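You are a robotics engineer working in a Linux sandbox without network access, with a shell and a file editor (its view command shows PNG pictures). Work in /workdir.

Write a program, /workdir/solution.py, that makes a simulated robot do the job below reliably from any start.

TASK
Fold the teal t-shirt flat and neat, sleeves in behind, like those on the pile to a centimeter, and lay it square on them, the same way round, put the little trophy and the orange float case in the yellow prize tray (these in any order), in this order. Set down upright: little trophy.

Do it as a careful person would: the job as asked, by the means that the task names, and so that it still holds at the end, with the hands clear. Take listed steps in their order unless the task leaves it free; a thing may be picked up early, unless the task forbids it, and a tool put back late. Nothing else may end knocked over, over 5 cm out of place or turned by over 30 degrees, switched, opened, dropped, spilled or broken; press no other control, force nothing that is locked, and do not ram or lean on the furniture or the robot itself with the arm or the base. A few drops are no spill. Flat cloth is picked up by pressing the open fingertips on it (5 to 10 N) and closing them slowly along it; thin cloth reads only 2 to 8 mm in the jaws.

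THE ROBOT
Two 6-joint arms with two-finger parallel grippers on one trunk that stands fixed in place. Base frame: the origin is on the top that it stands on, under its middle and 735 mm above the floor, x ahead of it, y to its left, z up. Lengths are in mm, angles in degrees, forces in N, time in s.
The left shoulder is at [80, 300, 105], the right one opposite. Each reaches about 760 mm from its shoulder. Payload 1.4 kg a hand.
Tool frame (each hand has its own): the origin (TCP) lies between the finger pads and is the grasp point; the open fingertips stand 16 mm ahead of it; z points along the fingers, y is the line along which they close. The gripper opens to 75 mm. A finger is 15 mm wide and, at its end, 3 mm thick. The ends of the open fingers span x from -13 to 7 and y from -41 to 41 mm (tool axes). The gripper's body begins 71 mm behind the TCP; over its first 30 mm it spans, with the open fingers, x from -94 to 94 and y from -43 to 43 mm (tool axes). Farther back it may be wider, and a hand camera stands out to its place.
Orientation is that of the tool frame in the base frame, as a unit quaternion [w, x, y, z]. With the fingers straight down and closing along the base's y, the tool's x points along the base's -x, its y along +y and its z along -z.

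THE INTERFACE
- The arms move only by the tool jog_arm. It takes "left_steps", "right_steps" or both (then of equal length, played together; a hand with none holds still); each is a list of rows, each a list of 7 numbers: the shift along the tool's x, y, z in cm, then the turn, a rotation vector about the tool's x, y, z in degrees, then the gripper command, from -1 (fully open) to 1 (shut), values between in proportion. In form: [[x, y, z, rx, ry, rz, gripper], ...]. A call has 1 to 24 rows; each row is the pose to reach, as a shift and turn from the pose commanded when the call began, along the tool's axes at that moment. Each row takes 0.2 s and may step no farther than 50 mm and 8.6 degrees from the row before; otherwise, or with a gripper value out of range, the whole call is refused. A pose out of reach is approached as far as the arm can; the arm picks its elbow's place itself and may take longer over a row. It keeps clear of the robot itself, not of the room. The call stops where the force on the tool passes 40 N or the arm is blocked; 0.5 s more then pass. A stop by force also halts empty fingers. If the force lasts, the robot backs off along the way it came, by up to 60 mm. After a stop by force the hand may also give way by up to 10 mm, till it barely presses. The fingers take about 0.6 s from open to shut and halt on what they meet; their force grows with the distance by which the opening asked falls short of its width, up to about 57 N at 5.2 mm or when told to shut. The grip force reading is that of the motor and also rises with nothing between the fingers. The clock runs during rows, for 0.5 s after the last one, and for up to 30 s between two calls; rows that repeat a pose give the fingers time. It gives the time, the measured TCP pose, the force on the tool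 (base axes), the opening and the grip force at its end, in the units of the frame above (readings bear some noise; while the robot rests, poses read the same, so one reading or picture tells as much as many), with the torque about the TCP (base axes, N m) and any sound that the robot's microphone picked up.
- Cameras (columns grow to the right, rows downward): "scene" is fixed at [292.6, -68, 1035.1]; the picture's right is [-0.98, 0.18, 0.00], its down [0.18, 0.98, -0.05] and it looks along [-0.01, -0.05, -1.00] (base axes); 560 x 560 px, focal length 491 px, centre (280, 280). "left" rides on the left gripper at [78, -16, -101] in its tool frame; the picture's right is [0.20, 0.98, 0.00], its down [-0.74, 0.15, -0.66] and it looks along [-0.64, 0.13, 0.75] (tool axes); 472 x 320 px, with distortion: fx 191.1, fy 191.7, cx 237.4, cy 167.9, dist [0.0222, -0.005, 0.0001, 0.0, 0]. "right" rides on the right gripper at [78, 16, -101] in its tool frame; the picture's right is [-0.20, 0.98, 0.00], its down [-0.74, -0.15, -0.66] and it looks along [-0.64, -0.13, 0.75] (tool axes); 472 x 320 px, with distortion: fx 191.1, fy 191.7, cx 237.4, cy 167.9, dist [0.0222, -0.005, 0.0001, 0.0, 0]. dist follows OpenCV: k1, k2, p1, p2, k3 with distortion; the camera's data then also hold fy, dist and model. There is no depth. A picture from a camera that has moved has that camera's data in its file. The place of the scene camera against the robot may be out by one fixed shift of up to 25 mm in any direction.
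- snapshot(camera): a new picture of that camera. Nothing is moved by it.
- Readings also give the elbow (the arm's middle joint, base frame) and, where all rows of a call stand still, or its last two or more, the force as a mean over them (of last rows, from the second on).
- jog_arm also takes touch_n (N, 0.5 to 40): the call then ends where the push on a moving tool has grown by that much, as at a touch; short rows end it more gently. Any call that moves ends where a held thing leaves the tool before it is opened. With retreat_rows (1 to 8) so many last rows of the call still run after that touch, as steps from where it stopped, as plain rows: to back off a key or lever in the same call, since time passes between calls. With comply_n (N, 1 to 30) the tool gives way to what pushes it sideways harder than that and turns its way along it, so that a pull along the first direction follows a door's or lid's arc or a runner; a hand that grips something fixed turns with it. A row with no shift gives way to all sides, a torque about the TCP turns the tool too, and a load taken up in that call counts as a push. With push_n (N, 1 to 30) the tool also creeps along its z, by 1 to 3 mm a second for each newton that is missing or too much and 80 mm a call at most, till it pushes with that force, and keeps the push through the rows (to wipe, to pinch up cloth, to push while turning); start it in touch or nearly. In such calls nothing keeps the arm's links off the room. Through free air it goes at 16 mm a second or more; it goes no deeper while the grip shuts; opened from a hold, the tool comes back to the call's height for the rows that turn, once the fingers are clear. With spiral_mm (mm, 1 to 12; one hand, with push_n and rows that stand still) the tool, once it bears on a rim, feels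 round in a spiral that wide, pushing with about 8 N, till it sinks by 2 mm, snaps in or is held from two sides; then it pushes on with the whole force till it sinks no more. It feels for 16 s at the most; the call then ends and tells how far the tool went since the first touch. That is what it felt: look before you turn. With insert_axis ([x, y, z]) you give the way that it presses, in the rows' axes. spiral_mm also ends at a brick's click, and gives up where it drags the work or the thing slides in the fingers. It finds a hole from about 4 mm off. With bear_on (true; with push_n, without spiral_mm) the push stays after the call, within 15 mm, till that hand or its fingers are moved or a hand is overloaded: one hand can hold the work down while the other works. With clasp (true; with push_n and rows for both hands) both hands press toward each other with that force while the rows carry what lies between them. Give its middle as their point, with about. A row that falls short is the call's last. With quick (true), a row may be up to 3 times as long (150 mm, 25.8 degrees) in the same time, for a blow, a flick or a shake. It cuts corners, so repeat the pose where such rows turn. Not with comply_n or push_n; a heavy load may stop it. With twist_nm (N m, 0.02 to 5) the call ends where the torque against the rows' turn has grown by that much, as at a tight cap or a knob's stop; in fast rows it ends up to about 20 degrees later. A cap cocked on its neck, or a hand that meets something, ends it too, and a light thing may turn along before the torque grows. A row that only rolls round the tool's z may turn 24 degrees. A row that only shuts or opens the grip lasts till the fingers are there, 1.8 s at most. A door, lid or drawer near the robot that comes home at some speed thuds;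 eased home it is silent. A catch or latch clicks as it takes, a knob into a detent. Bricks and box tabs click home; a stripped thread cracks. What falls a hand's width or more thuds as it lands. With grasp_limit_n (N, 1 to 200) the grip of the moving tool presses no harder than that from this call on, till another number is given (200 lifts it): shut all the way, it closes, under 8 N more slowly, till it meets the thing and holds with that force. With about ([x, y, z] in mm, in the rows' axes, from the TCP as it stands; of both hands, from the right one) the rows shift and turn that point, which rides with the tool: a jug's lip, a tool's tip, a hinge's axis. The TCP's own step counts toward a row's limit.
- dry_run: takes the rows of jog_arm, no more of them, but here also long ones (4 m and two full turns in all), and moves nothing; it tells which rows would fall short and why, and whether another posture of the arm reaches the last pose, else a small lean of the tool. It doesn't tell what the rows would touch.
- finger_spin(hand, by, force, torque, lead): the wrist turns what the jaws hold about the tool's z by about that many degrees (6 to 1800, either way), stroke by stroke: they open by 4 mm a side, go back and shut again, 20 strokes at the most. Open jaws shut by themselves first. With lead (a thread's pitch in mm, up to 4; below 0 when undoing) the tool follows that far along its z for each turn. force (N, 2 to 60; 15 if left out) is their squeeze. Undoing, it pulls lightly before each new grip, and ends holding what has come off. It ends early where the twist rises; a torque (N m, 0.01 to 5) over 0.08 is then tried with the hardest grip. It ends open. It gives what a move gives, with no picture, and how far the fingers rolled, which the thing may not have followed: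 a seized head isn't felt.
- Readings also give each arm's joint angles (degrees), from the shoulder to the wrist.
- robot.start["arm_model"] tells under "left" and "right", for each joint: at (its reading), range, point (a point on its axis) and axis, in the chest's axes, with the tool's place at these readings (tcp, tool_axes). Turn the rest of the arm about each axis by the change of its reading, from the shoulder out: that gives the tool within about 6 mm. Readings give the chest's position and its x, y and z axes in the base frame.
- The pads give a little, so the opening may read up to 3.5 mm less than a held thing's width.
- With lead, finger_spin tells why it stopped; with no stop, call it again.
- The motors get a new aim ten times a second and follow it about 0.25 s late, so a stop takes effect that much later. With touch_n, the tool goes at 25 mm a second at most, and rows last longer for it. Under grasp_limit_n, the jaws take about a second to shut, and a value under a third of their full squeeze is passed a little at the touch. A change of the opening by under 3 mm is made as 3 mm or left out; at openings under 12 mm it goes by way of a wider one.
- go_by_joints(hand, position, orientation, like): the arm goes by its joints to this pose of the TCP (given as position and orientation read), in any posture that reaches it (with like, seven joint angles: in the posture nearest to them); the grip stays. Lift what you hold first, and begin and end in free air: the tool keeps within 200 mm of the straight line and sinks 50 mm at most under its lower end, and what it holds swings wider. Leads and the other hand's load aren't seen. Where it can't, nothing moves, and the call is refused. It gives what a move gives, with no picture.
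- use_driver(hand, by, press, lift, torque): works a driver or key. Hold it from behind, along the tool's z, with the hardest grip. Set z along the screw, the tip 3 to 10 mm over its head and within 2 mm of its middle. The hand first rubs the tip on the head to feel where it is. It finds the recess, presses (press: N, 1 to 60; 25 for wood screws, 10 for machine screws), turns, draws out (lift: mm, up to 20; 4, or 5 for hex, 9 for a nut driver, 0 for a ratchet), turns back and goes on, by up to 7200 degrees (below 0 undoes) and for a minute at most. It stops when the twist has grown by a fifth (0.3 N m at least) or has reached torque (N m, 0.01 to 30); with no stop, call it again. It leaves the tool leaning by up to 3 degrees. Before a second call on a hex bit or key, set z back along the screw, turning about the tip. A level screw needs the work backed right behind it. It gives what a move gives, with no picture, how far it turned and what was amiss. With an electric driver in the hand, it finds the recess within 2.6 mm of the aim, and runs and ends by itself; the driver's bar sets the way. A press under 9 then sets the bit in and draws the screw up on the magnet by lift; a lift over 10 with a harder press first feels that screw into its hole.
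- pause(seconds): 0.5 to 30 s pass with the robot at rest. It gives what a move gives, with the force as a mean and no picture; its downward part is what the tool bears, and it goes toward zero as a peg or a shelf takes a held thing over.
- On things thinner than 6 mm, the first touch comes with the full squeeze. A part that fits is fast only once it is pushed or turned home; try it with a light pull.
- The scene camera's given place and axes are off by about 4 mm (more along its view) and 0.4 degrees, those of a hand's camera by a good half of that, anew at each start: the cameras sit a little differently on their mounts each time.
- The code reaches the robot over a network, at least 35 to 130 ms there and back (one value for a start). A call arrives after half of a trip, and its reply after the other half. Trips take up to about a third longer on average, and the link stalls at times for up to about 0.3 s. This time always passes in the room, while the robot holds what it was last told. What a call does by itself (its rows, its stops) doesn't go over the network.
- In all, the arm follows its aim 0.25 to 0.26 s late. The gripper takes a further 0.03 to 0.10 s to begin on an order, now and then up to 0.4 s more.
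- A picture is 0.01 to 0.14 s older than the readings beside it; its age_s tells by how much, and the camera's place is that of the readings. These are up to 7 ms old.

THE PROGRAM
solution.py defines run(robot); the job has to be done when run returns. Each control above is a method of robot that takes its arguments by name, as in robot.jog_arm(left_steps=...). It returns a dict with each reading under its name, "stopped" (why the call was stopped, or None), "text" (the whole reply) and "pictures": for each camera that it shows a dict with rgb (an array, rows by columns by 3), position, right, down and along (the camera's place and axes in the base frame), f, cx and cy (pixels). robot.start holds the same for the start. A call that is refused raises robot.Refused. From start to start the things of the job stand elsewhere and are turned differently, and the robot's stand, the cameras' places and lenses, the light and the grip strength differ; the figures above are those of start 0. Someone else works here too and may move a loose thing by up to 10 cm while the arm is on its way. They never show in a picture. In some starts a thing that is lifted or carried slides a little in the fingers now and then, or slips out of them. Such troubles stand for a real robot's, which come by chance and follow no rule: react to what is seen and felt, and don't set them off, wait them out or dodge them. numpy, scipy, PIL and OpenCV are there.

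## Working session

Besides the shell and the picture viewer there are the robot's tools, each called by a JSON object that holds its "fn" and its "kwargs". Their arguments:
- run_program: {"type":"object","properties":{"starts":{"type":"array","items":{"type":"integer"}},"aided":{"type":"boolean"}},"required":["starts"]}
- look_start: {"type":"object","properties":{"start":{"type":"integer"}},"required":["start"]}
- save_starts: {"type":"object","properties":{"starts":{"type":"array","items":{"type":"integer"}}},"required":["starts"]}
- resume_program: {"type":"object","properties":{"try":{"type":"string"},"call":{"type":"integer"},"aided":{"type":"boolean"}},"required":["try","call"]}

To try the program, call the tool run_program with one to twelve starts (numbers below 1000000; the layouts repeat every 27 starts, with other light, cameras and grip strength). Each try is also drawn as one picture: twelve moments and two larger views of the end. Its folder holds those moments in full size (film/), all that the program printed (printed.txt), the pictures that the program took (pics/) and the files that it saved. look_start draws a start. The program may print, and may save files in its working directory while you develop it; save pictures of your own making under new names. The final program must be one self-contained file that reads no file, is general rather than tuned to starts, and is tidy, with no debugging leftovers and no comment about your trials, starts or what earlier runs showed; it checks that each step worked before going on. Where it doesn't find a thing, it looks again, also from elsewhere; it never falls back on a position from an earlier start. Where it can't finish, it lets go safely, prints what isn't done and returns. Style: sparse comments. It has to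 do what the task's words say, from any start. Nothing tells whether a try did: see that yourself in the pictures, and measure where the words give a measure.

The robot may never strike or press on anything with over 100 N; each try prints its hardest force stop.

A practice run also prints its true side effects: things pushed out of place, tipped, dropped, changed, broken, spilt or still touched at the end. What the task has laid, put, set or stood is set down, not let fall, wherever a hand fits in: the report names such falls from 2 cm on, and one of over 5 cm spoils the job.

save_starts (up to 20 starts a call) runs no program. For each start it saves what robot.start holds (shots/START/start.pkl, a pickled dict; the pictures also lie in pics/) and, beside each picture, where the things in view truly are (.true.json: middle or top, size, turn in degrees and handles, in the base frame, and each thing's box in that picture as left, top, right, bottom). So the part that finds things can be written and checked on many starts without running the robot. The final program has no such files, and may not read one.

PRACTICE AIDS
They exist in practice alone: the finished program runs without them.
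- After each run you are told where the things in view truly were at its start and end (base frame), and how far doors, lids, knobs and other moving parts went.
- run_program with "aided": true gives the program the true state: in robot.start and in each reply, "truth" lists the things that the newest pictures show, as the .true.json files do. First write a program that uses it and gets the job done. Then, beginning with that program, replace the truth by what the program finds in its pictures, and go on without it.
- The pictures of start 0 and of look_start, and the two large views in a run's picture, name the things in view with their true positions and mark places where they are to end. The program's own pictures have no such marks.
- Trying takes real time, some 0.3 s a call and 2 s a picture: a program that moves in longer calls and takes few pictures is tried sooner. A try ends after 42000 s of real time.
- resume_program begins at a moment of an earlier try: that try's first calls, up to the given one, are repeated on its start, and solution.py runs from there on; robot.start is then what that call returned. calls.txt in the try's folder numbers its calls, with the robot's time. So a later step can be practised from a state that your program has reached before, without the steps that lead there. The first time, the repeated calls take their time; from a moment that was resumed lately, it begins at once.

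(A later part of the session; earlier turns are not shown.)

```bash
cd /workdir; ls; wc -l dev/src/* solution.py; tail -30 solution.py; cat dev/build.py
```

```text
dev
pics
runs
shots
solution.py
start0
   176 dev/src/a_kin.py
   245 dev/src/b_view.py
   233 dev/src/c_bot.py
   297 dev/src/d_find.py
   281 dev/src/e_fold.py
   146 dev/src/f_stack.py
   263 dev/src/g_main.py
  1791 solution.py
  3432 total
    keep(bot.scene(), 'S_' + tag)
    if FAKE: return
    if 'teal t-shirtFalse' not in LAST.get('all', {}): return
    t = LAST['all']['teal t-shirtFalse']
    c = np.array(t['corners']); l = local(pile, c); o = np.argsort(bearing_all(l - l.mean(0)))
    log('CORN', tag, *np.round(np.c_[l, c[:, 2]][o]).astype(int), 'neck', np.round(np.r_[local(pile, t['neck']), t['neck'][2]]), 'hem', np.round(np.c_[local(pile, np.array(t['own_corners'][:2])), np.array(t['own_corners'])[:2, 2]]).ravel(), 'top', t['top_z'], 'pile', local(pile, true_pile()), round(true_pile()[2] - pile[2]))


def bearing_all(l):
    return np.arctan2(l[:, 1], l[:, 0])




def side_looks(bot, pile):
    arm = bot.left
    for uv, heading in (((0, -150), 90), ((-165, -10), 0)):
        with suppress(Trouble):
            tip = with_z(placed(pile, uv), 45)
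            R = tool_axes(pile[2] + heading, 32)
            bot.travel(arm, tip + 70 * Z, R)
            bot.move({arm: [Aim(tip, R, 75, 0)]})
            peek(bot, arm, 'side')
            bot.move({arm: [Aim(tip + 70 * Z, R, 75, 0)]})
    bot.park(arm)



VAR={618.0: 'dict(along=11)', 658.9: 'dict(along=11)', 492.2: 'dict(along=11)', 672.9: 'dict(along=11)', 734.4: 'dict(along=11)', 588.1: 'dict(along=11)'}
BUILT=51
import os, sys, pickle, glob, re
# build.py final | build.py [experiment.py] start:variant ...
src=''.join(open(f).read() for f in sorted(glob.glob('/workdir/dev/src/*.py')))
args=sys.argv[1:]
if args==['final']:
    src=''.join(l for l in src.splitlines(True) if not l.rstrip().endswith('#D'))
    src=re.sub(r'\n{4,}','\n\n\n',src)
else:
    exp=open(args.pop(0)).read() if args and args[0].endswith('.py') else ''
    table={}
    for a in args:
        s,v=a.split(':',1)
        st=pickle.load(open(f'/workdir/shots/{s}/start.pkl','rb'))
        k=round(float(st['pictures']['scene']['f']),1); assert k not in table
        table[k]=v
    src+=open('/workdir/dev/dbg.py').read()+f'\nVAR={table}\nBUILT={max(int(d[:3]) for d in os.listdir("/workdir/runs"))}\n'+exp
compile(src,'solution.py','exec')
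open('/workdir/solution.py','w').write(src)
```

```bash
cd /workdir; cat dev/src/e_fold.py
```

```text
EDGE, NORMAL = edge_points(OUTLINE, 6)
SLEEVE_TIP, HEM_CORNER = HALF[8], HALF[11]
HALF_STRIP, FOLD_Z = 86.0, (5, 8)
P = dict(apex=(95, 48), endz=(22, 24), lines=((94.5, 84.5), (97.5, 80.5)), short=12, end=488, top=66, lean=35, bias=0, along=3,  #D
         cuff=(36, 17, 22), bite=36, wide=48, back=-15, high=122, aim=(4, 6))  #D

# Where the open fingers come down, their axes and opening, their way while closing, and the way farther into the cloth.
Pinch = namedtuple('Pinch', 'xy R gap shift deeper')


def hover(bot, aims):
    """Brings the fingertips exactly over their places on the cloth."""
    for arm, aim in aims.items():
        if np.linalg.norm(arm.aim.tip - aim.tip) > 60:
            bot.travel(arm, aim.tip + 65 * Z, aim.R)
    for height in (34, 22, 17):
        bot.move({arm: [aim.shifted(height * Z)] for arm, aim in aims.items()})
        if bot.trim(aims) < 2 and height < 30:
            break


def touch_down(bot, aims):
    hover(bot, aims)
    bot.move({arm: [aim.shifted(6 * Z), aim.but(press=2.5)] for arm, aim in aims.items()})
    for arm in aims:
        arm.aim = arm.aim.but(tip=with_z(arm.aim.tip, bot.where(arm)[0][2]))


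def rise(bot, arms, height=55):
    bot.move({arm: [arm.aim.shifted(z * Z, press=0) for z in (2, 18, height)] for arm in arms})


def slide(bot, pose, goal, spots, z):
    """Presses lightly on the cloth at each arm's spot and slides it to the goal."""
    aims, ways = {}, {}
    for arm, uv in spots.items():
        for farther in range(0, 100, 10):
            a, b = (with_z(placed(at, np.add(uv, [farther, 0])), z) for at in (pose, goal))
            far = max((a, b), key=arm.distance)
            aims[arm] = Aim(a, upright(arm, far + 20 * Z, roll=-0.6 * bearing(far[:2] - arm.base) * (uv[0] < 150)), 30, 0)
            if not any(arm.cramped(tip, aims[arm].R) for tip in (a, b)):
                break
        ways[arm] = (b - a) * (1 + 7 / (np.linalg.norm(b - a) + 3))
    touch_down(bot, aims)
    bot.move({arm: [arm.aim.but(press=3.5), arm.aim.shifted(way, press=3.5)] for arm, way in ways.items()}, step=20)
    rise(bot, spots)
    bot.park(*spots)


def shut(bot, ways):
    """Closes the fingers on cloth; a layer that springs out of them ends the call early, and the rest follows."""
    try:
        bot.move(ways)
    except Slip:
        bot.move({arm: way[-2:] for arm, way in ways.items()})


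def shut_along(bot, shifts, press):
    k = int(max(arm.aim.gap for arm in shifts) / 7)
    shut(bot, {arm: [arm.aim.shifted(with_z(shift, 0) * i / k, gap=arm.aim.gap * (1 - i / k), press=press) for i in [*range(k + 1), k]]
               for arm, shift in shifts.items()})


def pinch(bot, pinches, z=0.0, least=0.9):
    """Pinches up the cloth with each hand, and tells where its two fingertips came down."""
    touched, left = {}, pinches
    for attempt in range(4):
        touch_down(bot, {arm: Aim(with_z(p.xy + 5 * attempt * p.deeper, z), p.R, p.gap, 0) for arm, p in left.items()})
        for arm, p in left.items():
            tip, R = bot.where(arm)
            touched[arm] = tip[:2] + np.outer([1, -1], R[:2, 1]) * p.gap / 2
        shut_along(bot, {arm: p.shift for arm, p in left.items()}, 6 + attempt)
        log('gaps', [bot.opening(a) for a in left])  #D
        left = {arm: p for arm, p in left.items() if bot.opening(arm) < least}
        if not left:
            return touched
        for arm in left: peek(bot, arm, 'miss')  #D
        bot.move({arm: [arm.aim.shifted(3 * Z, gap=p.gap, press=0), arm.aim.shifted(25 * Z, gap=p.gap, press=0)] for arm, p in left.items()})
    raise Trouble('the cloth could not be pinched up')


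def check_held(bot, arms):
    if any(bot.opening(arm) < 0.4 for arm in arms):
        raise Slip('the cloth slipped out of the fingers')


def let_go(bot, ways, gap):
    """Opens the hands and draws them out along their ways, which strokes the pinched cloth flat."""
    bot.move({arm: [arm.aim.shifted(with_z(way * share, z), gap=gap) for share, z in ((0, 1), (0, 2), (1, 7), (1, 25), (1, 60))]
              for arm, way in ways.items()}, step=30)
    views = [bot.look(arm) for arm in ways]
    bot.park(*ways)
    return views


class Shirt:
    """The t-shirt on the table: its pose, and those of its edges that lie still."""

    def __init__(self, pose):
        self.pose, self.points, self.normals = pose, EDGE, NORMAL
        self.half = {1: None, -1: None}

    def track(self, view, guess=None):
        guess = self.pose if guess is None else guess
        self.pose, fitting = fit_pose([view], guess, self.points, self.normals, 3)
        log('track', self.pose, round(fitting.mean(), 2))  #D
        if FAKE: self.pose, fitting = np.array(guess, float), np.ones(1)  #D
        if fitting.mean() < 0.25:
            raise Trouble('the t-shirt does not lie as it should')

    def follow(self, view):
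        """Like track, but the arms may hide the cloth for the moment; tells whether a lengthwise edge was seen."""
        pose, fitting = fit_pose([view], self.pose, self.points, self.normals, 3)
        lengthwise = np.sum(fitting & (np.abs(self.normals[:, 1]) > 0.9))
        log('track', pose, round(fitting.mean(), 2), lengthwise)  #D
        sure = lengthwise >= 5 and fitting.mean() > 0.1
        if FAKE: sure = False  #D
        if sure:
            self.pose = pose
        return sure

    def lift_side(self, side):
        keep = self.points[:, 1] * side < 60
        self.points, self.normals = self.points[keep], self.normals[keep]

    def add_fold(self, views, side):
        us = np.arange(20.0, 426, 6)
        vs = side_line(views, self.pose, us, side * (HALF_STRIP + 4), FOLD_Z, 30)
        if FAKE: vs = us * 0 + side * 92  #D
        seen = np.isfinite(vs)
        log('fold', side, vs[::6])  #D
        if seen.mean() < 0.5:
            raise Trouble('a side did not fold in')
        self.points = np.vstack([self.points, np.c_[us, vs][seen]])
        self.normals = np.vstack([self.normals, np.tile([0, side], (seen.sum(), 1))])
        self.half[side] = side * np.interp(np.arange(437), us[seen], vs[seen])


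def folding_place(bot, shirt, side, things):
    """Where both hands reach a side of the t-shirt best, with the cloth clear of all else, and what that costs."""
    arm, other = bot.arms[::side]
    edge = shirt.points[::2]
    best = np.inf, None
    for x in range(60, 140, 5):
        for y in range(-100, 101, 5):
            goal = np.array([x, y, 0.0])
            gap = clearance(placed(goal, edge), things)
            cost = (0.5 * max(0, other.distance(placed(goal, [424, 154 * side])) - 595) + 0.03 * np.linalg.norm(goal[:2] - shirt.pose[:2])
                    + max(0, 145 - arm.distance(placed(goal, SLEEVE_TIP * [1, side]))) + 2.5 * max(0, 14 - gap) + 0.05 * abs(y))
            if cost < best[0]:
                best = cost, goal
    return best


def excess_width(view, shirt, side, expected):
    """How much too far out the new fold lies, near the sleeve and near the hem."""
    us = np.arange(60, 390, 6)
    wanted = HALF_STRIP if shirt.half[-side] is None else np.clip(2 * HALF_STRIP - shirt.half[-side][us], HALF_STRIP - 7, HALF_STRIP + 7)
    over = side * side_line([view], shirt.pose, us, side * (HALF_STRIP + 8), FOLD_Z, 30) - wanted - 3 * ramp(us, 200, 380) - expected
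    seen = np.abs(np.nan_to_num(over, nan=99)) < 20
    share = ramp(us[seen], 110, 330)
    A = np.vstack([np.c_[1 - share, share] / 6, [[0.2, 0], [0, 0.2], [0.2, -0.2]]])
    log('over', over[::5] + expected)  #D
    return expected + np.linalg.lstsq(A, np.r_[over[seen] / 6, 0, 0, 0], rcond=None)[0]


def fold_side(bot, shirt, side):
    """Lays one side with its sleeve over the back: the near hand takes the sleeve, the far one the hem."""
    arm, other = hands = bot.arms[::side]
    second = shirt.half[-side] is not None

    def spot(u, v):
        return placed(shirt.pose, [u, v * side])

    def way(deg):
        return unit(shirt.pose[2] + deg * side)

    sleeve, hem = spot(*SLEEVE_TIP) - 9 * way(103), spot(*(HEM_CORNER - [14.5, 6]))
    touched = pinch(bot, {arm: Pinch(sleeve, upright(arm, with_z(sleeve, 20), closing=bearing(way(103))), 28, -14 * way(103), -way(103)),
                          other: Pinch(hem, leaning(other, with_z(hem, 10), bearing(way(105)), 38), 28, -14 * way(105), -way(45))})
    grips = np.array([min(side * local(shirt.pose, touched[hand])[:, 1]) for hand in hands])
    starts = [hand.aim.but(press=0) for hand in hands]
    begins = [local(shirt.pose, start.tip) * [1, side] for start in starts]
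    ends = 2 * np.array(P['lines'][second]) - grips + P['short']
    if second:
        ends += 2 * np.clip([HALF_STRIP - shirt.half[-side][a:b].mean() for a, b in ((40, 180), (260, 400))], -7, 7)
    log('grips', grips, 'ends', ends)  #D
    shirt.lift_side(side)

    def at(k, t):
        """The hands rise and sink about as far as they advance, so that the cloth isn't pulled along the table."""
        (u, v), start = begins[k], starts[k]
        share = max(0, t - 0.18) / 0.82 if k else t
        gone, left = (v - ends[k]) * share, (v - ends[k]) * (1 - share)
        tip = with_z(spot(u, v - gone), min(start.tip[2] + 3 + 8 * min(1, 6 * t) + gone, P['apex'][k], P['endz'][k] + 0.9 * (left + P['short'])))
        return Aim(tip, start.R if k else tilted(arm, tip, rot(Z, -26 * side * t) @ start.R, 30 * min(1, t / 0.75)), 0, 0)

    for part in (range(6), range(6, 11), range(11, 15), range(15, 17)):
        bot.move({hand: [at(k, t / 16) for t in part] for k, hand in enumerate(hands)}, step=45)
        check_held(bot, hands)
        view = bot.scene()
        sure = shirt.follow(view)
    for expected, blind in ((P['short'] / 2, (7, 16)), (0, (0, 4))):
        pulls = np.clip(1.8 * excess_width(view, shirt, side, expected), *((0, 26 if expected else 12) if sure else blind))
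        log('pulls', pulls)  #D
        if pulls.max() < 3 and not expected:
            break
        bot.move({hand: [hand.aim.but(tip=with_z(hand.aim.tip[:2] - pull * way(90), z))] for hand, pull, z in zip(hands, pulls, P['endz'])})
        check_held(bot, hands)
        view = bot.scene()
        sure = shirt.follow(view)
    keep(view, 'S_held'); peek(bot, other, 'held'); log('held', np.array([local(shirt.pose, bot.where(h)[0])[1] * side for h in hands]))  #D

    def release(hand, z, length):
        low = hand.aim.but(tip=with_z(hand.aim.tip, z))
        return [low] + [low.shifted(with_z(-share * length * way(90), up), gap=18) for share, up in ((0, 0), (0, 0), (0.5, 0), (1, 2), (1, 20), (1, 60))]

    bot.move({arm: release(arm, P['cuff'][1 + second], P['cuff'][0]), other: release(other, 15, 12)})
    views = [bot.look(other)]
    bot.park(*hands)
    view = bot.scene()
    show(bot, 'flap', view); keep(views[0], other.name[0] + '_flap')  #D
    shirt.track(view)
    shirt.add_fold([view, views[0]], side)
    return view


def fold_in_half(bot, shirt, view):
    """Draws the shoulders low over the strip to its hem, so that the sleeves end inside and the front on top."""
    yaw, pinches, corners = shirt.pose[2], {}, {}
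    for arm in bot.arms:
        vs = np.arange(8.0, 76, 3)
        off = end_line([view], shirt.pose, -2, vs * arm.side, -1, 3, 30) - np.interp(vs, HALF[:6, 1], HALF[:6, 0])
        vs = arm.side * side_line([view], shirt.pose, np.arange(20.0, 50, 3), HALF_STRIP * arm.side, FOLD_Z, 30)
        if FAKE: off, vs = np.zeros(9), np.full(9, 91)  #D
        if min(np.isfinite(off).sum(), np.isfinite(vs).sum()) < 3:
            raise Trouble('a shoulder of the t-shirt was not seen')
        corners[arm] = np.array([9 + np.nanmedian(off), arm.side * np.nanmedian(vs)])
        out = unit(yaw + 132 * arm.side)
        pinches[arm] = Pinch(placed(shirt.pose, corners[arm]) - 10 * out, tool_axes(yaw - 138 * arm.side, P['lean']), 38, -19 * out, -out)
    touched = pinch(bot, pinches, z=3, least=1.0)
    grips = {arm: max(local(shirt.pose, tips), key=lambda uv: uv[0]) for arm, tips in touched.items()}
    starts = {arm: local(shirt.pose, arm.aim.tip) for arm in grips}
    shoulders = np.mean([*corners.values()], 0)
    us = np.arange(240, 390)
    middle = np.polyval(np.polyfit(us, (shirt.half[1] - shirt.half[-1])[us] / 2, 1), 400)
    log('corners', *corners.values(), 'grips', *grips.values(), 'middle', middle)  #D

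    def at(arm, share, z):
        u, v = starts[arm]
        u += (P['end'] + 2 * (shoulders[0] - 9) - grips[arm][0] - u) * share
        v += 7 * arm.side * min(1, 4 * share) + (middle + P['bias'] - shoulders[1]) * share
        return Aim(with_z(placed(shirt.pose, [u, v]), z), tool_axes(yaw - (138 - 96 * share) * arm.side, P['lean']), 0, 0)

    top = P['top']
    bot.move({arm: [at(arm, *point) for point in ((0, 12), (0.05, 30), (0.22, top - 15), (0.46, top - 5), (0.7, top), (0.89, top))] for arm in grips})
    check_held(bot, grips)
    bot.trim(grips)
    bot.move({arm: [at(arm, *point) for point in ((0.95, top - 10), (0.99, 40), (1, 20))] for arm in grips})
    show(bot, 'halfheld'); state('halfheld', shirt.pose)  #D
    let_go(bot, {arm: 22 * unit(yaw + 48 * arm.side) for arm in grips}, 22)
    show(bot, 'half'); state('half', shirt.pose)  #D
    return np.r_[placed(shirt.pose, [362 + shoulders[0], middle]), yaw + 180]


def fold(bot, pose, things):
    """Folds the t-shirt on the table, and tells about where the packet lies."""
    shirt = Shirt(pose)
    first = min((1, -1), key=lambda side: folding_place(bot, shirt, side, things)[0])
    for side in (first, -first):
        cost, goal = folding_place(bot, shirt, side, things)
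        log('goal', goal, cost)  #D
        arm, other = bot.arms[::side]
        spots = {arm: (50, 125 * side), other: (50, -125 * side)} if side == first else {other: (70, -60 * side), arm: (330, -60 * side)}
        if np.linalg.norm(goal[:2] - shirt.pose[:2]) > 6:
            slide(bot, shirt.pose, goal, spots, 0 if side == first else 4)
            shirt.track(bot.scene(), goal)
        view = fold_side(bot, shirt, side)
    return fold_in_half(bot, shirt, view)
```

```bash
cd /workdir; cat dev/src/f_stack.py; cat dev/src/g_main.py
```

```text
PACKET_Z = 6, 14


def shove(bot, arm, pose, goal, z=7.0, force=4.0):
    """Presses the open fingers on the packet's middle and slides and turns it to the goal."""
    a, b = with_z(pose, z), with_z(goal, z)
    angle, length = wrapped(goal[2] - pose[2]), np.linalg.norm(b - a)
    # The packet lags behind the hand, in its turn less so while it also slides.
    angle += np.clip(2 * angle, -6, 6) * (1 - 0.8 * min(1, length / 80)) + 0.06 * angle
    b = b + (b - a) * 9 / (length + 4)
    first, last = (bearing(p[:2] - arm.base) for p in (a, b))
    R = rot(Z, (first + last - angle) / 2) @ FINGERS_DOWN
    R = within_reach(arm, max((a, b), key=arm.distance) + 12 * Z, R)
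    bot.travel(arm, a + 90 * Z, R)
    bot.move({arm: [Aim(a + 45 * Z, R, 70, 0)]})
    bot.trim([arm])
    bot.move({arm: [Aim(a + 10 * Z, R, 70, 0), Aim(a, R, 70, force - 1)]}, step=15)
    level = bot.where(arm)[0][2]
    log('shove', arm.name, pose, goal, 'level', level, 'tilt', np.degrees(np.arccos(-R[2, 2])))  #D
    count = int(max(abs(angle) / 7.5, np.linalg.norm(b - a) / 22)) + 1
    bot.move({arm: [Aim(with_z(a + (b - a) * t, level), rot(Z, angle * t) @ R, 70, force) for t in np.linspace(0, 1, count + 1)]})
    rise(bot, [arm], 80)
    bot.park(arm)


def packet_on_table(bot, guess, closely=True):
    """The packet's pose and size, and the pictures of it."""
    views = [bot.scene()]
    keep(views[0], 'S_packet')  #D
    if FAKE: return np.array(guess), np.array([224, 186]), packet_views(bot, guess, 25)  #D
    score, pose = spot_packet(views, guess, 10, 160, 30)
    log('spot', pose, score)  #D
    if score < 0.85 or closely:
        views += packet_views(bot, pose if score > 0.85 else guess, 25)
        score, pose = spot_packet(views, guess, 10, 160, 30)
    if score < 0.5:
        raise Trouble('the folded t-shirt was not found')
    pose, size = measure_packet(views, pose, PACKET_Z)
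    log('packet', pose, size, score); state('packet', pose)  #D
    return pose, size, views


def move_packet(bot, pose, goal, closely=False):
    shove(bot, min(bot.arms, key=lambda arm: max(arm.distance(pose), arm.distance(goal))), pose, goal)
    return packet_on_table(bot, goal, closely)


def beside(pile):
    return np.r_[placed(pile, [0, -272]), pile[2]]


def turn_round(bot, pose, pile, things):
    """Slides the packet to a free place and turns it about the same way round as the pile."""
    spots = np.stack(np.meshgrid(np.arange(220, 380, 10.0), np.arange(-80, 160, 10.0)), -1).reshape(-1, 2)
    room = min(spots, key=lambda xy: 10 * max(0, 170 - clearance(xy, things)) + 0.2 * np.linalg.norm(xy - beside(pile)[:2])
               + max(0, min(arm.distance(xy) for arm in bot.arms) - 360))
    pose = move_packet(bot, pose, np.r_[room, pose[2]])[0]
    for _ in range(4):
        pose = move_packet(bot, pose, np.r_[room, pile[2]])[0]
        if abs(wrapped(pile[2] - pose[2])) < 20:
            return pose
    raise Trouble('the folded t-shirt could not be turned round')


def bring_beside(bot, pose, pile):
    """Slides the packet square to the pile's right."""
    for _ in range(4):
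        pose, size, views = move_packet(bot, pose, beside(pile), True)
        angle, off = abs(wrapped(pile[2] - pose[2])), np.abs(local(beside(pile), pose))
        if angle < 2.5 and off[0] < 7 and off[1] < 15:
            break
    if angle > 10 or off.max() > 30:
        raise Trouble('the folded t-shirt could not be brought to the pile')
    return pose, size, views


def edge_axes(yaw, lean):
    """Closing across the packet, with the fingers leaning toward its middle."""
    return rot(Z, yaw - 90) @ rot(Y, -lean) @ rot(Z, 90) @ FINGERS_DOWN


def take_edge(bot, arm, inner, yaw, wide):
    """Pinches the packet's left edge whole: one fingertip presses at `inner`, the other closes along the table."""
    def at(gap, z, press=0):
        R = within_reach(arm, with_z(inner, 10), edge_axes(yaw, min(35, np.degrees(np.arcsin(7 / max(gap, 10))))))
        half = R[:, 1] * np.sign(R[:2, 1] @ unit(yaw + 90)) * max(gap, 8) / 2
        return Aim(with_z(inner + half[:2], z + abs(half[2])), R, gap, press)

    bot.travel(arm, *at(wide, 90)[:2])
    for z in (55, 40):
        bot.move({arm: [at(wide, z)]})
        bot.trim([arm])
    bot.move({arm: [at(wide, 10), at(wide, 0, 3)]}, step=15)
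    z = min(0, bot.where(arm)[0][2] - at(wide, 0).tip[2])
    shut(bot, {arm: [at(gap, z, 6) for gap in (*range(wide, 26, -6), 25, 21, 17, 13.5, 10, 5, 0, 0)]})
    log('edge gap', bot.opening(arm), 'z', z, bot.where(arm)[0] - with_z(inner, 0))  #D


def draw_onto_pile(bot, pose, views, pile):
    """Takes the packet by its left edge, lifts that edge over the pile and draws the rest after it."""
    arm, along = bot.left, P['along']
    edge = side_line(views, pose, np.arange(-28.0, 13, 4), 94, PACKET_Z)
    if FAKE: edge = np.full(9, 94)  #D
    if np.isfinite(edge).sum() < 3:
        raise Trouble('the left edge of the folded t-shirt was not seen')
    for deeper in (0, 3, 6):
        take_edge(bot, arm, placed(pose, [along, np.nanmedian(edge) - P['bite'] - deeper]), pose[2], P['wide'] + deeper)
        if bot.opening(arm) > 2.5:
            break
        bot.move({arm: [arm.aim.shifted(z * Z, gap=44, press=0) for z in (3, 4, 70)]})
    else:
        raise Trouble('the folded t-shirt could not be gripped')
    peek(bot, arm, 'edge'); corners_log(bot, 'edge', pile)  #D
    first, last = (local(frame, bot.where(arm)[0])[1] for frame in (pile, pose))
    last += P['aim'][1]
    back, high = P['back'], P['high']
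    for part in (((first, 25, 15), (first + 15, 75, 0), (-130, high - 10, back), (-30, high, back)),
                 ((last - 45, high - 7, back + 5), (last - 15, 72, 5)), ((last, 56, 25),)):
        bot.move({arm: [Aim(with_z(placed(pile, [along + P['aim'][0], v]), z), edge_axes(pile[2], lean), 0, 0) for v, z, lean in part]}, step=25)
        check_held(bot, [arm])
        bot.trim([arm])
        peek(bot, arm, 'over')  #D
    log('CORN hand', local(pile, bot.where(arm)[0]), last)  #D
    let_go(bot, {arm: 25 * unit(pile[2] + 90)}, 24)
    corners_log(bot, 'laid', pile)  #D


def on_pile(bot, pile):
    """How far the left, right, fold and collar edges of the uppermost t-shirt lie beyond those of the pile."""
    views = packet_views(bot, pile, 70, ((-60, 0, 0), (0, 30, 90), (0, -30, -90)), gap=0)
    return views


def stack(bot, pose, pile, things):
    pose = turn_round(bot, pose, pile, things)
    pile = fit_pile(bot, pile)
    if pile is None:
        raise Trouble('the pile of t-shirts is not where it was')
    pose, size, views = bring_beside(bot, pose, pile)
    log('CORN size', size); corners_log(bot, 'before', pile)  #D
    draw_onto_pile(bot, pose, views, pile)
    on_pile(bot, pile); packet_views(bot, pile, 70, ((60, 0, 0),), gap=0)  #D
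    if np.nanmax(np.abs(size - PILE_SIZE[:2])) > 14:
        raise Trouble(f'it is folded to {size[0]:.0f} by {size[1]:.0f} mm, unlike those on the pile')


CARRY_Z = 40.0


def hand_points(tip, R, gap):
    """Points along the edges of both fingers, and under the camera."""
    edges = np.linspace(FINGER[:4] * [0.8, 0.6, 1] - [0, 0, 3], FINGER[4:], 8).reshape(-1, 3) + [0, gap / 2, 0]
    camera = [(x, y, -82) for x in (55, 75, 95) for y in (-30, 0, 30)]
    return (np.vstack([edges, edges * [1, -1, 1], camera]) - TIP) @ R.T + tip


def way_around(a, b, obstacle, room=70):
    """The places from a to b, by a detour where the straight line comes too near the obstacle."""
    def nearest(places):
        line = np.vstack([np.linspace(p, q, 30) for p, q in zip([a] + places, places)])
        return np.linalg.norm(line - obstacle, axis=1).min()

    ways = [[b]] + [[obstacle + r * unit(deg), b] for r in (85, 110, 140) for deg in range(0, 360, 20)]
    room = min(room, *(np.linalg.norm(p - obstacle) - 2 for p in (a, b)))
    return min(ways, key=lambda way: 20 * max(0, room - nearest(way)) + np.linalg.norm(np.diff([a] + way, axis=0), axis=1).sum())


def choose_grasp(arm, name, pose, others):
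    """The axes and the width for gripping a small thing low down, leaning as little as may be."""
    tip, options = with_z(pose, 2), []
    outward = bearing(tip[:2] - arm.base)
    for quarter in range(4):
        heading, width = pose[2] + 90 * quarter, SIZES[name][1 - quarter % 2]
        for lean in range(0, 51, 3) if abs(wrapped(heading - outward)) < 100 else []:
            R = tool_axes(heading, lean)
            if arm.reaches(tip + (CARRY_Z + 6) * Z, R) and not arm.cramped(tip, R):
                room = clearance(hand_points(tip, R, width + 24), others)
                options.append((lean + 0.4 * width + 0.1 * abs(wrapped(heading - outward)) + 5 * max(0, 10 - room), R, width))
                break
    if not options:
        raise Trouble(f'the {name} is out of reach')
    return min(options, key=lambda option: option[0])[1:]


def look_closely(bot, arm, name, near, floor=0.0):
    view = bot.look(arm)
    pose, fit = locate([view], name, near, 110, floor)
    keep(view, 'r_close_' + name.split()[-1]); log('close', name, pose, round(fit, 2), 'true', truth_of(name))  #D
    if FAKE: return np.array(near)  #D
    if fit < LEAST_FIT[name]:
        raise Trouble(f'the {name} is not where it was')
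    return pose


def pick(bot, arm, name, pose, others):
    """Grips a small thing low down and lifts it; tells where the fingers were and how wide it is."""
    for _ in range(5):
        R, width = choose_grasp(arm, name, pose, others)
        gap = min(75, width + 30)
        if np.linalg.norm(arm.aim.tip[:2] - pose[:2]) > 1 and arm.aim.tip[2] < 80:
            bot.move({arm: [arm.aim.but(tip=with_z(arm.aim.tip, 85))]})
        bot.travel(arm, with_z(pose, 85), R)
        bot.move({arm: [arm.aim.but(gap=gap)] * 2})
        seen = look_closely(bot, arm, name, pose)
        moved, pose = np.linalg.norm(seen[:2] - pose[:2]), seen
        if moved > 15:
            continue
        R, width = choose_grasp(arm, name, pose, others)
        gap = min(75, width + 30)
        for z in (64, 36):
            bot.move({arm: [Aim(with_z(pose, z), R, gap, 0)]})
            bot.trim([arm])
        seen = look_closely(bot, arm, name, pose)
        moved, pose = np.linalg.norm(seen[:2] - pose[:2]), seen
        if moved < 8:
            break
    else:
        raise Trouble(f'the {name} did not stay in its place')
    bot.move({arm: [Aim(with_z(pose, 18), R, gap, 0)]})
    bot.trim([arm])
    bot.move({arm: [Aim(with_z(pose, 5), R, gap, 0), Aim(with_z(pose, 2), R, gap, 1.5)]})
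    grip = Aim(with_z(pose, bot.where(arm)[0][2] + 1), R, gap, 0)
    bot.move({arm: [grip]})
    for _ in range(4):
        before = bot.opening(arm)
        bot.move({arm: [grip.but(gap=0)] * 4}, grasp_limit_n=20)
        if before - bot.opening(arm) < 1:
            break
    grip = grip.but(tip=with_z(pose, bot.where(arm)[0][2]), gap=0)
    log('grip', name, grip.tip, 'gap', bot.opening(arm), 'tilt', np.degrees(np.arccos(-R[2, 2])))  #D
    if FAKE: bot.read[arm.name + '_finger_gap'] = width  #D
    if not width - 4.5 < bot.opening(arm) < width + 3:
        raise Trouble(f'the {name} was not gripped squarely')
    bot.move({arm: [grip.shifted(10 * Z), grip.shifted(CARRY_Z * Z)]}, step=15)
    return grip, width


def carry_way(arm, goal, avoid):
    """The aims that take a held thing level to the goal, done turning before the hand comes near its own foot."""
    start = arm.aim
    corners = [start.tip[:2]] + ([goal.tip[:2]] if avoid is None else way_around(start.tip[:2], goal.tip[:2], avoid[:2]))
    line = np.vstack([np.linspace(a, b, int(np.linalg.norm(b - a) / 22) + 2)[1:] for a, b in zip(corners, corners[1:])])
    turned = next((k for k, xy in enumerate(line, 1) if k > 1 and arm.distance(xy) < 260), len(line))
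    turned = max(1, min(turned, len(line) - 2))
    return [start.toward(goal, min(1, k / turned)).but(tip=with_z(xy, goal.tip[2])) for k, xy in enumerate(line, 1)]


def slots(arm, name, grip, width, tray, others):
    """The places in the tray for a held thing, with the hand's axes there, the roomiest first."""
    inside = np.array(SIZES[TRAY][:2]) / 2 - 4
    length = sum(SIZES[name][:2]) - width
    body = np.array([(a * length, b * width, 5) for a in np.linspace(-0.5, 0.5, 7) for b in np.linspace(-0.5, 0.5, 7)])
    shape = np.vstack([body @ rot(Z, bearing(grip.R[:2, 1]) + 90).T, hand_points(grip.tip[2] * Z, grip.R, width + 10)]) + TRAY_FLOOR * Z
    first = all(clearance(pose[None, :2], [(tray, SIZES[TRAY])]) > 0 for pose, _ in others)
    options = []
    for angle in tray[2] - bearing(grip.R[:2, 1]) + np.arange(0, 360, 15):
        for slot in with_z(placed(tray, [(u, v) for u in (-18, 0, 18) for v in range(-36, 37, 6)]), 0):
            points = shape @ rot(Z, angle).T + slot
            room = min((inside - np.abs(local(tray, points[points[:, 2] < 31]))).min(), clearance(points, others))
            off = abs(wrapped(bearing(grip.R[:2, 1]) + angle - 90 - bearing(slot[:2] - arm.base)))
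            along = local(tray, points[:len(body)])[:, 1]
            spare = max(along.min(), -along.max())
            if room > 2 and off < 118:
                merit = min(room, 9) + 0.2 * spare + 0.01 * arm.distance(slot) * (name == TROPHY) if first else min(room, 14)
                options.append((0.02 * off - merit, slot, rot(Z, angle) @ grip.R))
    return [option[1:] for option in sorted(options, key=lambda option: option[0])]


def choose_slot(bot, arm, options, grip, avoid):
    """The first of the places that the arm can get to; None if this grip allows none."""
    for slot, R in options[:120]:
        if not arm.cramped(slot, R) and all(arm.reaches(slot + z * Z, R) for z in (5, CARRY_Z + 6)):
            goal = Aim(slot + (grip.tip[2] + CARRY_Z) * Z, R, 0, 0)
            inward = with_z(arm.base - slot[:2], 0) / arm.distance(slot)
            if bot.can_follow(arm, carry_way(arm, goal, avoid) + [goal.shifted(8 * inward - CARRY_Z * Z)]):
                return slot, R
    return None


def nearer_place(arm, grip, others):
    """A free place on the table from which a thing can be gripped upright, and the hand's axes there."""
    places = [np.array([x, y, 0.0]) for x in range(340, 481, 20) for y in range(-380, -100, 20)]
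    for place in sorted(places, key=lambda p: 3 * max(0, 90 - clearance(p[None, :2], others)) + abs(arm.distance(p) - 400)):
        R = rot(Z, bearing(place[:2] - arm.base) - bearing(grip.tip[:2] - arm.base)) @ grip.R
        if all(arm.reaches(place + z * Z, R) for z in (2, CARRY_Z + 6)):
            return place, R
    return with_z(grip.tip, 0), grip.R


def lower(bot, arm, goal, level):
    """Lowers the held thing till it stands; False, with the thing raised again, if it stands too high."""
    def at(z, press=0):
        return goal.but(tip=with_z(goal.tip, z), press=press)

    for z in (goal.tip[2] - 4, level + 12):
        bot.trim([arm])
        bot.move({arm: [at(z)]})
    if bot.where(arm)[0][2] < level + 19:
        bot.move({arm: [at(level + 3), at(level - 1, 2)]}, step=6)
    log('set', bot.where(arm)[0] - at(level).tip, bot.opening(arm))  #D
    if bot.where(arm)[0][2] < level + 8:
        return True
    bot.move({arm: [goal]})
    return False


def leave(bot, arm, width):
    rest = arm.aim.but(tip=with_z(arm.aim.tip, bot.where(arm)[0][2] + 1), press=0)
    bot.move({arm: [rest, rest.but(gap=width + 8), rest.but(gap=width + 8)]})
    bot.move({arm: [rest.shifted(z * Z, gap=width + wider) for z, wider in ((6, 10), (14, 16), (40, 16), (85, 16))]}, step=25)
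    peek(bot, arm, 'set')  #D
    bot.park(arm)


def moved_tray(views, tray):
    """The tray's new pose if the pictures clearly show that it has been moved, else None."""
    seen, fit = locate(views, TRAY, tray, 110)
    before = fit_score([(view, colour_votes(view, tray)) for view in views], SHAPES[TRAY], tray, 0.0, halo=1.0)
    log('tray', seen, round(fit, 2), round(before, 2), 'true', truth_of(TRAY))  #D
    if fit > max(LEAST_FIT[TRAY], before + 0.14) and np.linalg.norm(seen[:2] - tray[:2]) > 8:
        return np.r_[seen[:2], tray[2] + wrapped(seen[2] - tray[2], 180)]
    return None


def put_in_tray(bot, name, found):
    arm, tray = bot.right, found[TRAY]
    others = {other: (found[other], SIZES[other]) for other in found if other not in (name, TRAY)}
    avoid = found.get(TROPHY) if name == CASE else None
    grip, width = pick(bot, arm, name, found[name], [*others.values(), (tray, SIZES[TRAY])])
    for attempt in range(5):
        slot = choose_slot(bot, arm, slots(arm, name, grip, width, tray, others.values()), grip, avoid) if attempt < 4 else None
        place, R = slot or nearer_place(arm, grip, [*others.values(), (tray, SIZES[TRAY])])
        goal = Aim(with_z(place, grip.tip[2] + CARRY_Z), R, 0, 0)
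        way, views = carry_way(arm, goal, avoid), []
        # The held thing hides the tray's far rim at the end of the way, but not shortly before.
        for part in filter(None, (way[:-3], way[-3:])):
            bot.move({arm: part})
            views.append(bot.look(arm))
            keep(views[-1], 'r_tray')  #D
        if FAKE: bot.read[arm.name + '_finger_gap'] = width  #D
        if abs(bot.opening(arm) - width) > 6:
            raise Slip(f'the {name} slipped out of the fingers')
        seen = moved_tray(views + [bot.scene()], tray) if slot else None
        if seen is None and lower(bot, arm, goal, grip.tip[2] + TRAY_FLOOR * bool(slot)):
            return leave(bot, arm, width)
        if seen is not None:
            for other, (pose, size) in others.items():
                if clearance(pose[None, :2], [(tray, SIZES[TRAY])]) < 0:
                    others[other] = np.r_[placed(seen, local(tray, pose)), pose[2] + seen[2] - tray[2]], size
            tray = seen
    raise Trouble(f'no place was found for the {name}')


def fill_tray(bot):
    for attempt in range(8):
        found, inside = survey(bot, attempt > 0)
        if FAKE: inside = [TROPHY, CASE][:attempt]  #D
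        left = [name for name in (TROPHY, CASE) if name not in inside]
        ready = [name for name in left if name in found and TRAY in found]
        if attempt == 7 or not ready:
            break
        try:
            put_in_tray(bot, min(ready, key=lambda name: bot.right.distance(found[name])), found)
        except Trouble as trouble:
            log('trouble', trouble)  #D
            withdraw(bot, 60)
    if left:
        raise Trouble('not seen standing in the tray: ' + ', '.join(left))


def withdraw(bot, gap):
    """Sets down what the hands hold, opens them and takes them away."""
    for arm in bot.arms:
        bot.adopt(arm, arm.aim.gap)
        if arm.aim.gap == 0 and bot.opening(arm) > 0.8:
            with suppress(Trouble, bot.robot.Refused):
                bot.move({arm: [arm.aim.but(tip=with_z(arm.aim.tip, min(arm.aim.tip[2], 5)))]}, touch_n=5)
    for arm in bot.arms:
        for _ in range(2):
            with suppress(Trouble, bot.robot.Refused):
                bot.adopt(arm, arm.aim.gap)
                if arm.aim.tip[2] < 190:
                    wide = max(min(gap, bot.opening(arm) + 25), bot.opening(arm))
                    bot.move({arm: [arm.aim.shifted(z * Z, gap=wide) for z in (1, 2, 3, max(10, 95 - arm.aim.tip[2]))]})
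                bot.park(arm)
                break


def do_shirt(bot):
    pose = calibrate(bot)
    save_cal(bot)  #D
    pile = find_pile(bot, pose)
    pole = [(np.array([0, 0, deg]), (92, 38, 999)) for deg in range(0, 180, 45)]
    things = [(at, SIZES[name]) for name, at in survey(bot)[0].items()] + pole + [(pile, PILE_SIZE + [6, 16, 0])]
    stack(bot, fold(bot, pose, things), pile, things)


def run(robot):
    P.update(**eval(variant(robot)))  #D
    bot = Bot(robot)
    for job, step in (('the t-shirt', do_shirt), ('the prize tray', fill_tray)):
        try:
            step(bot)
        except (Trouble, robot.Refused, ArithmeticError, LookupError, ValueError, cv2.error) as trouble:
            log('FAILED', __import__('traceback').format_exc())  #D
            print(f'Not done, {job}: {trouble}')
            withdraw(bot, 30)
```

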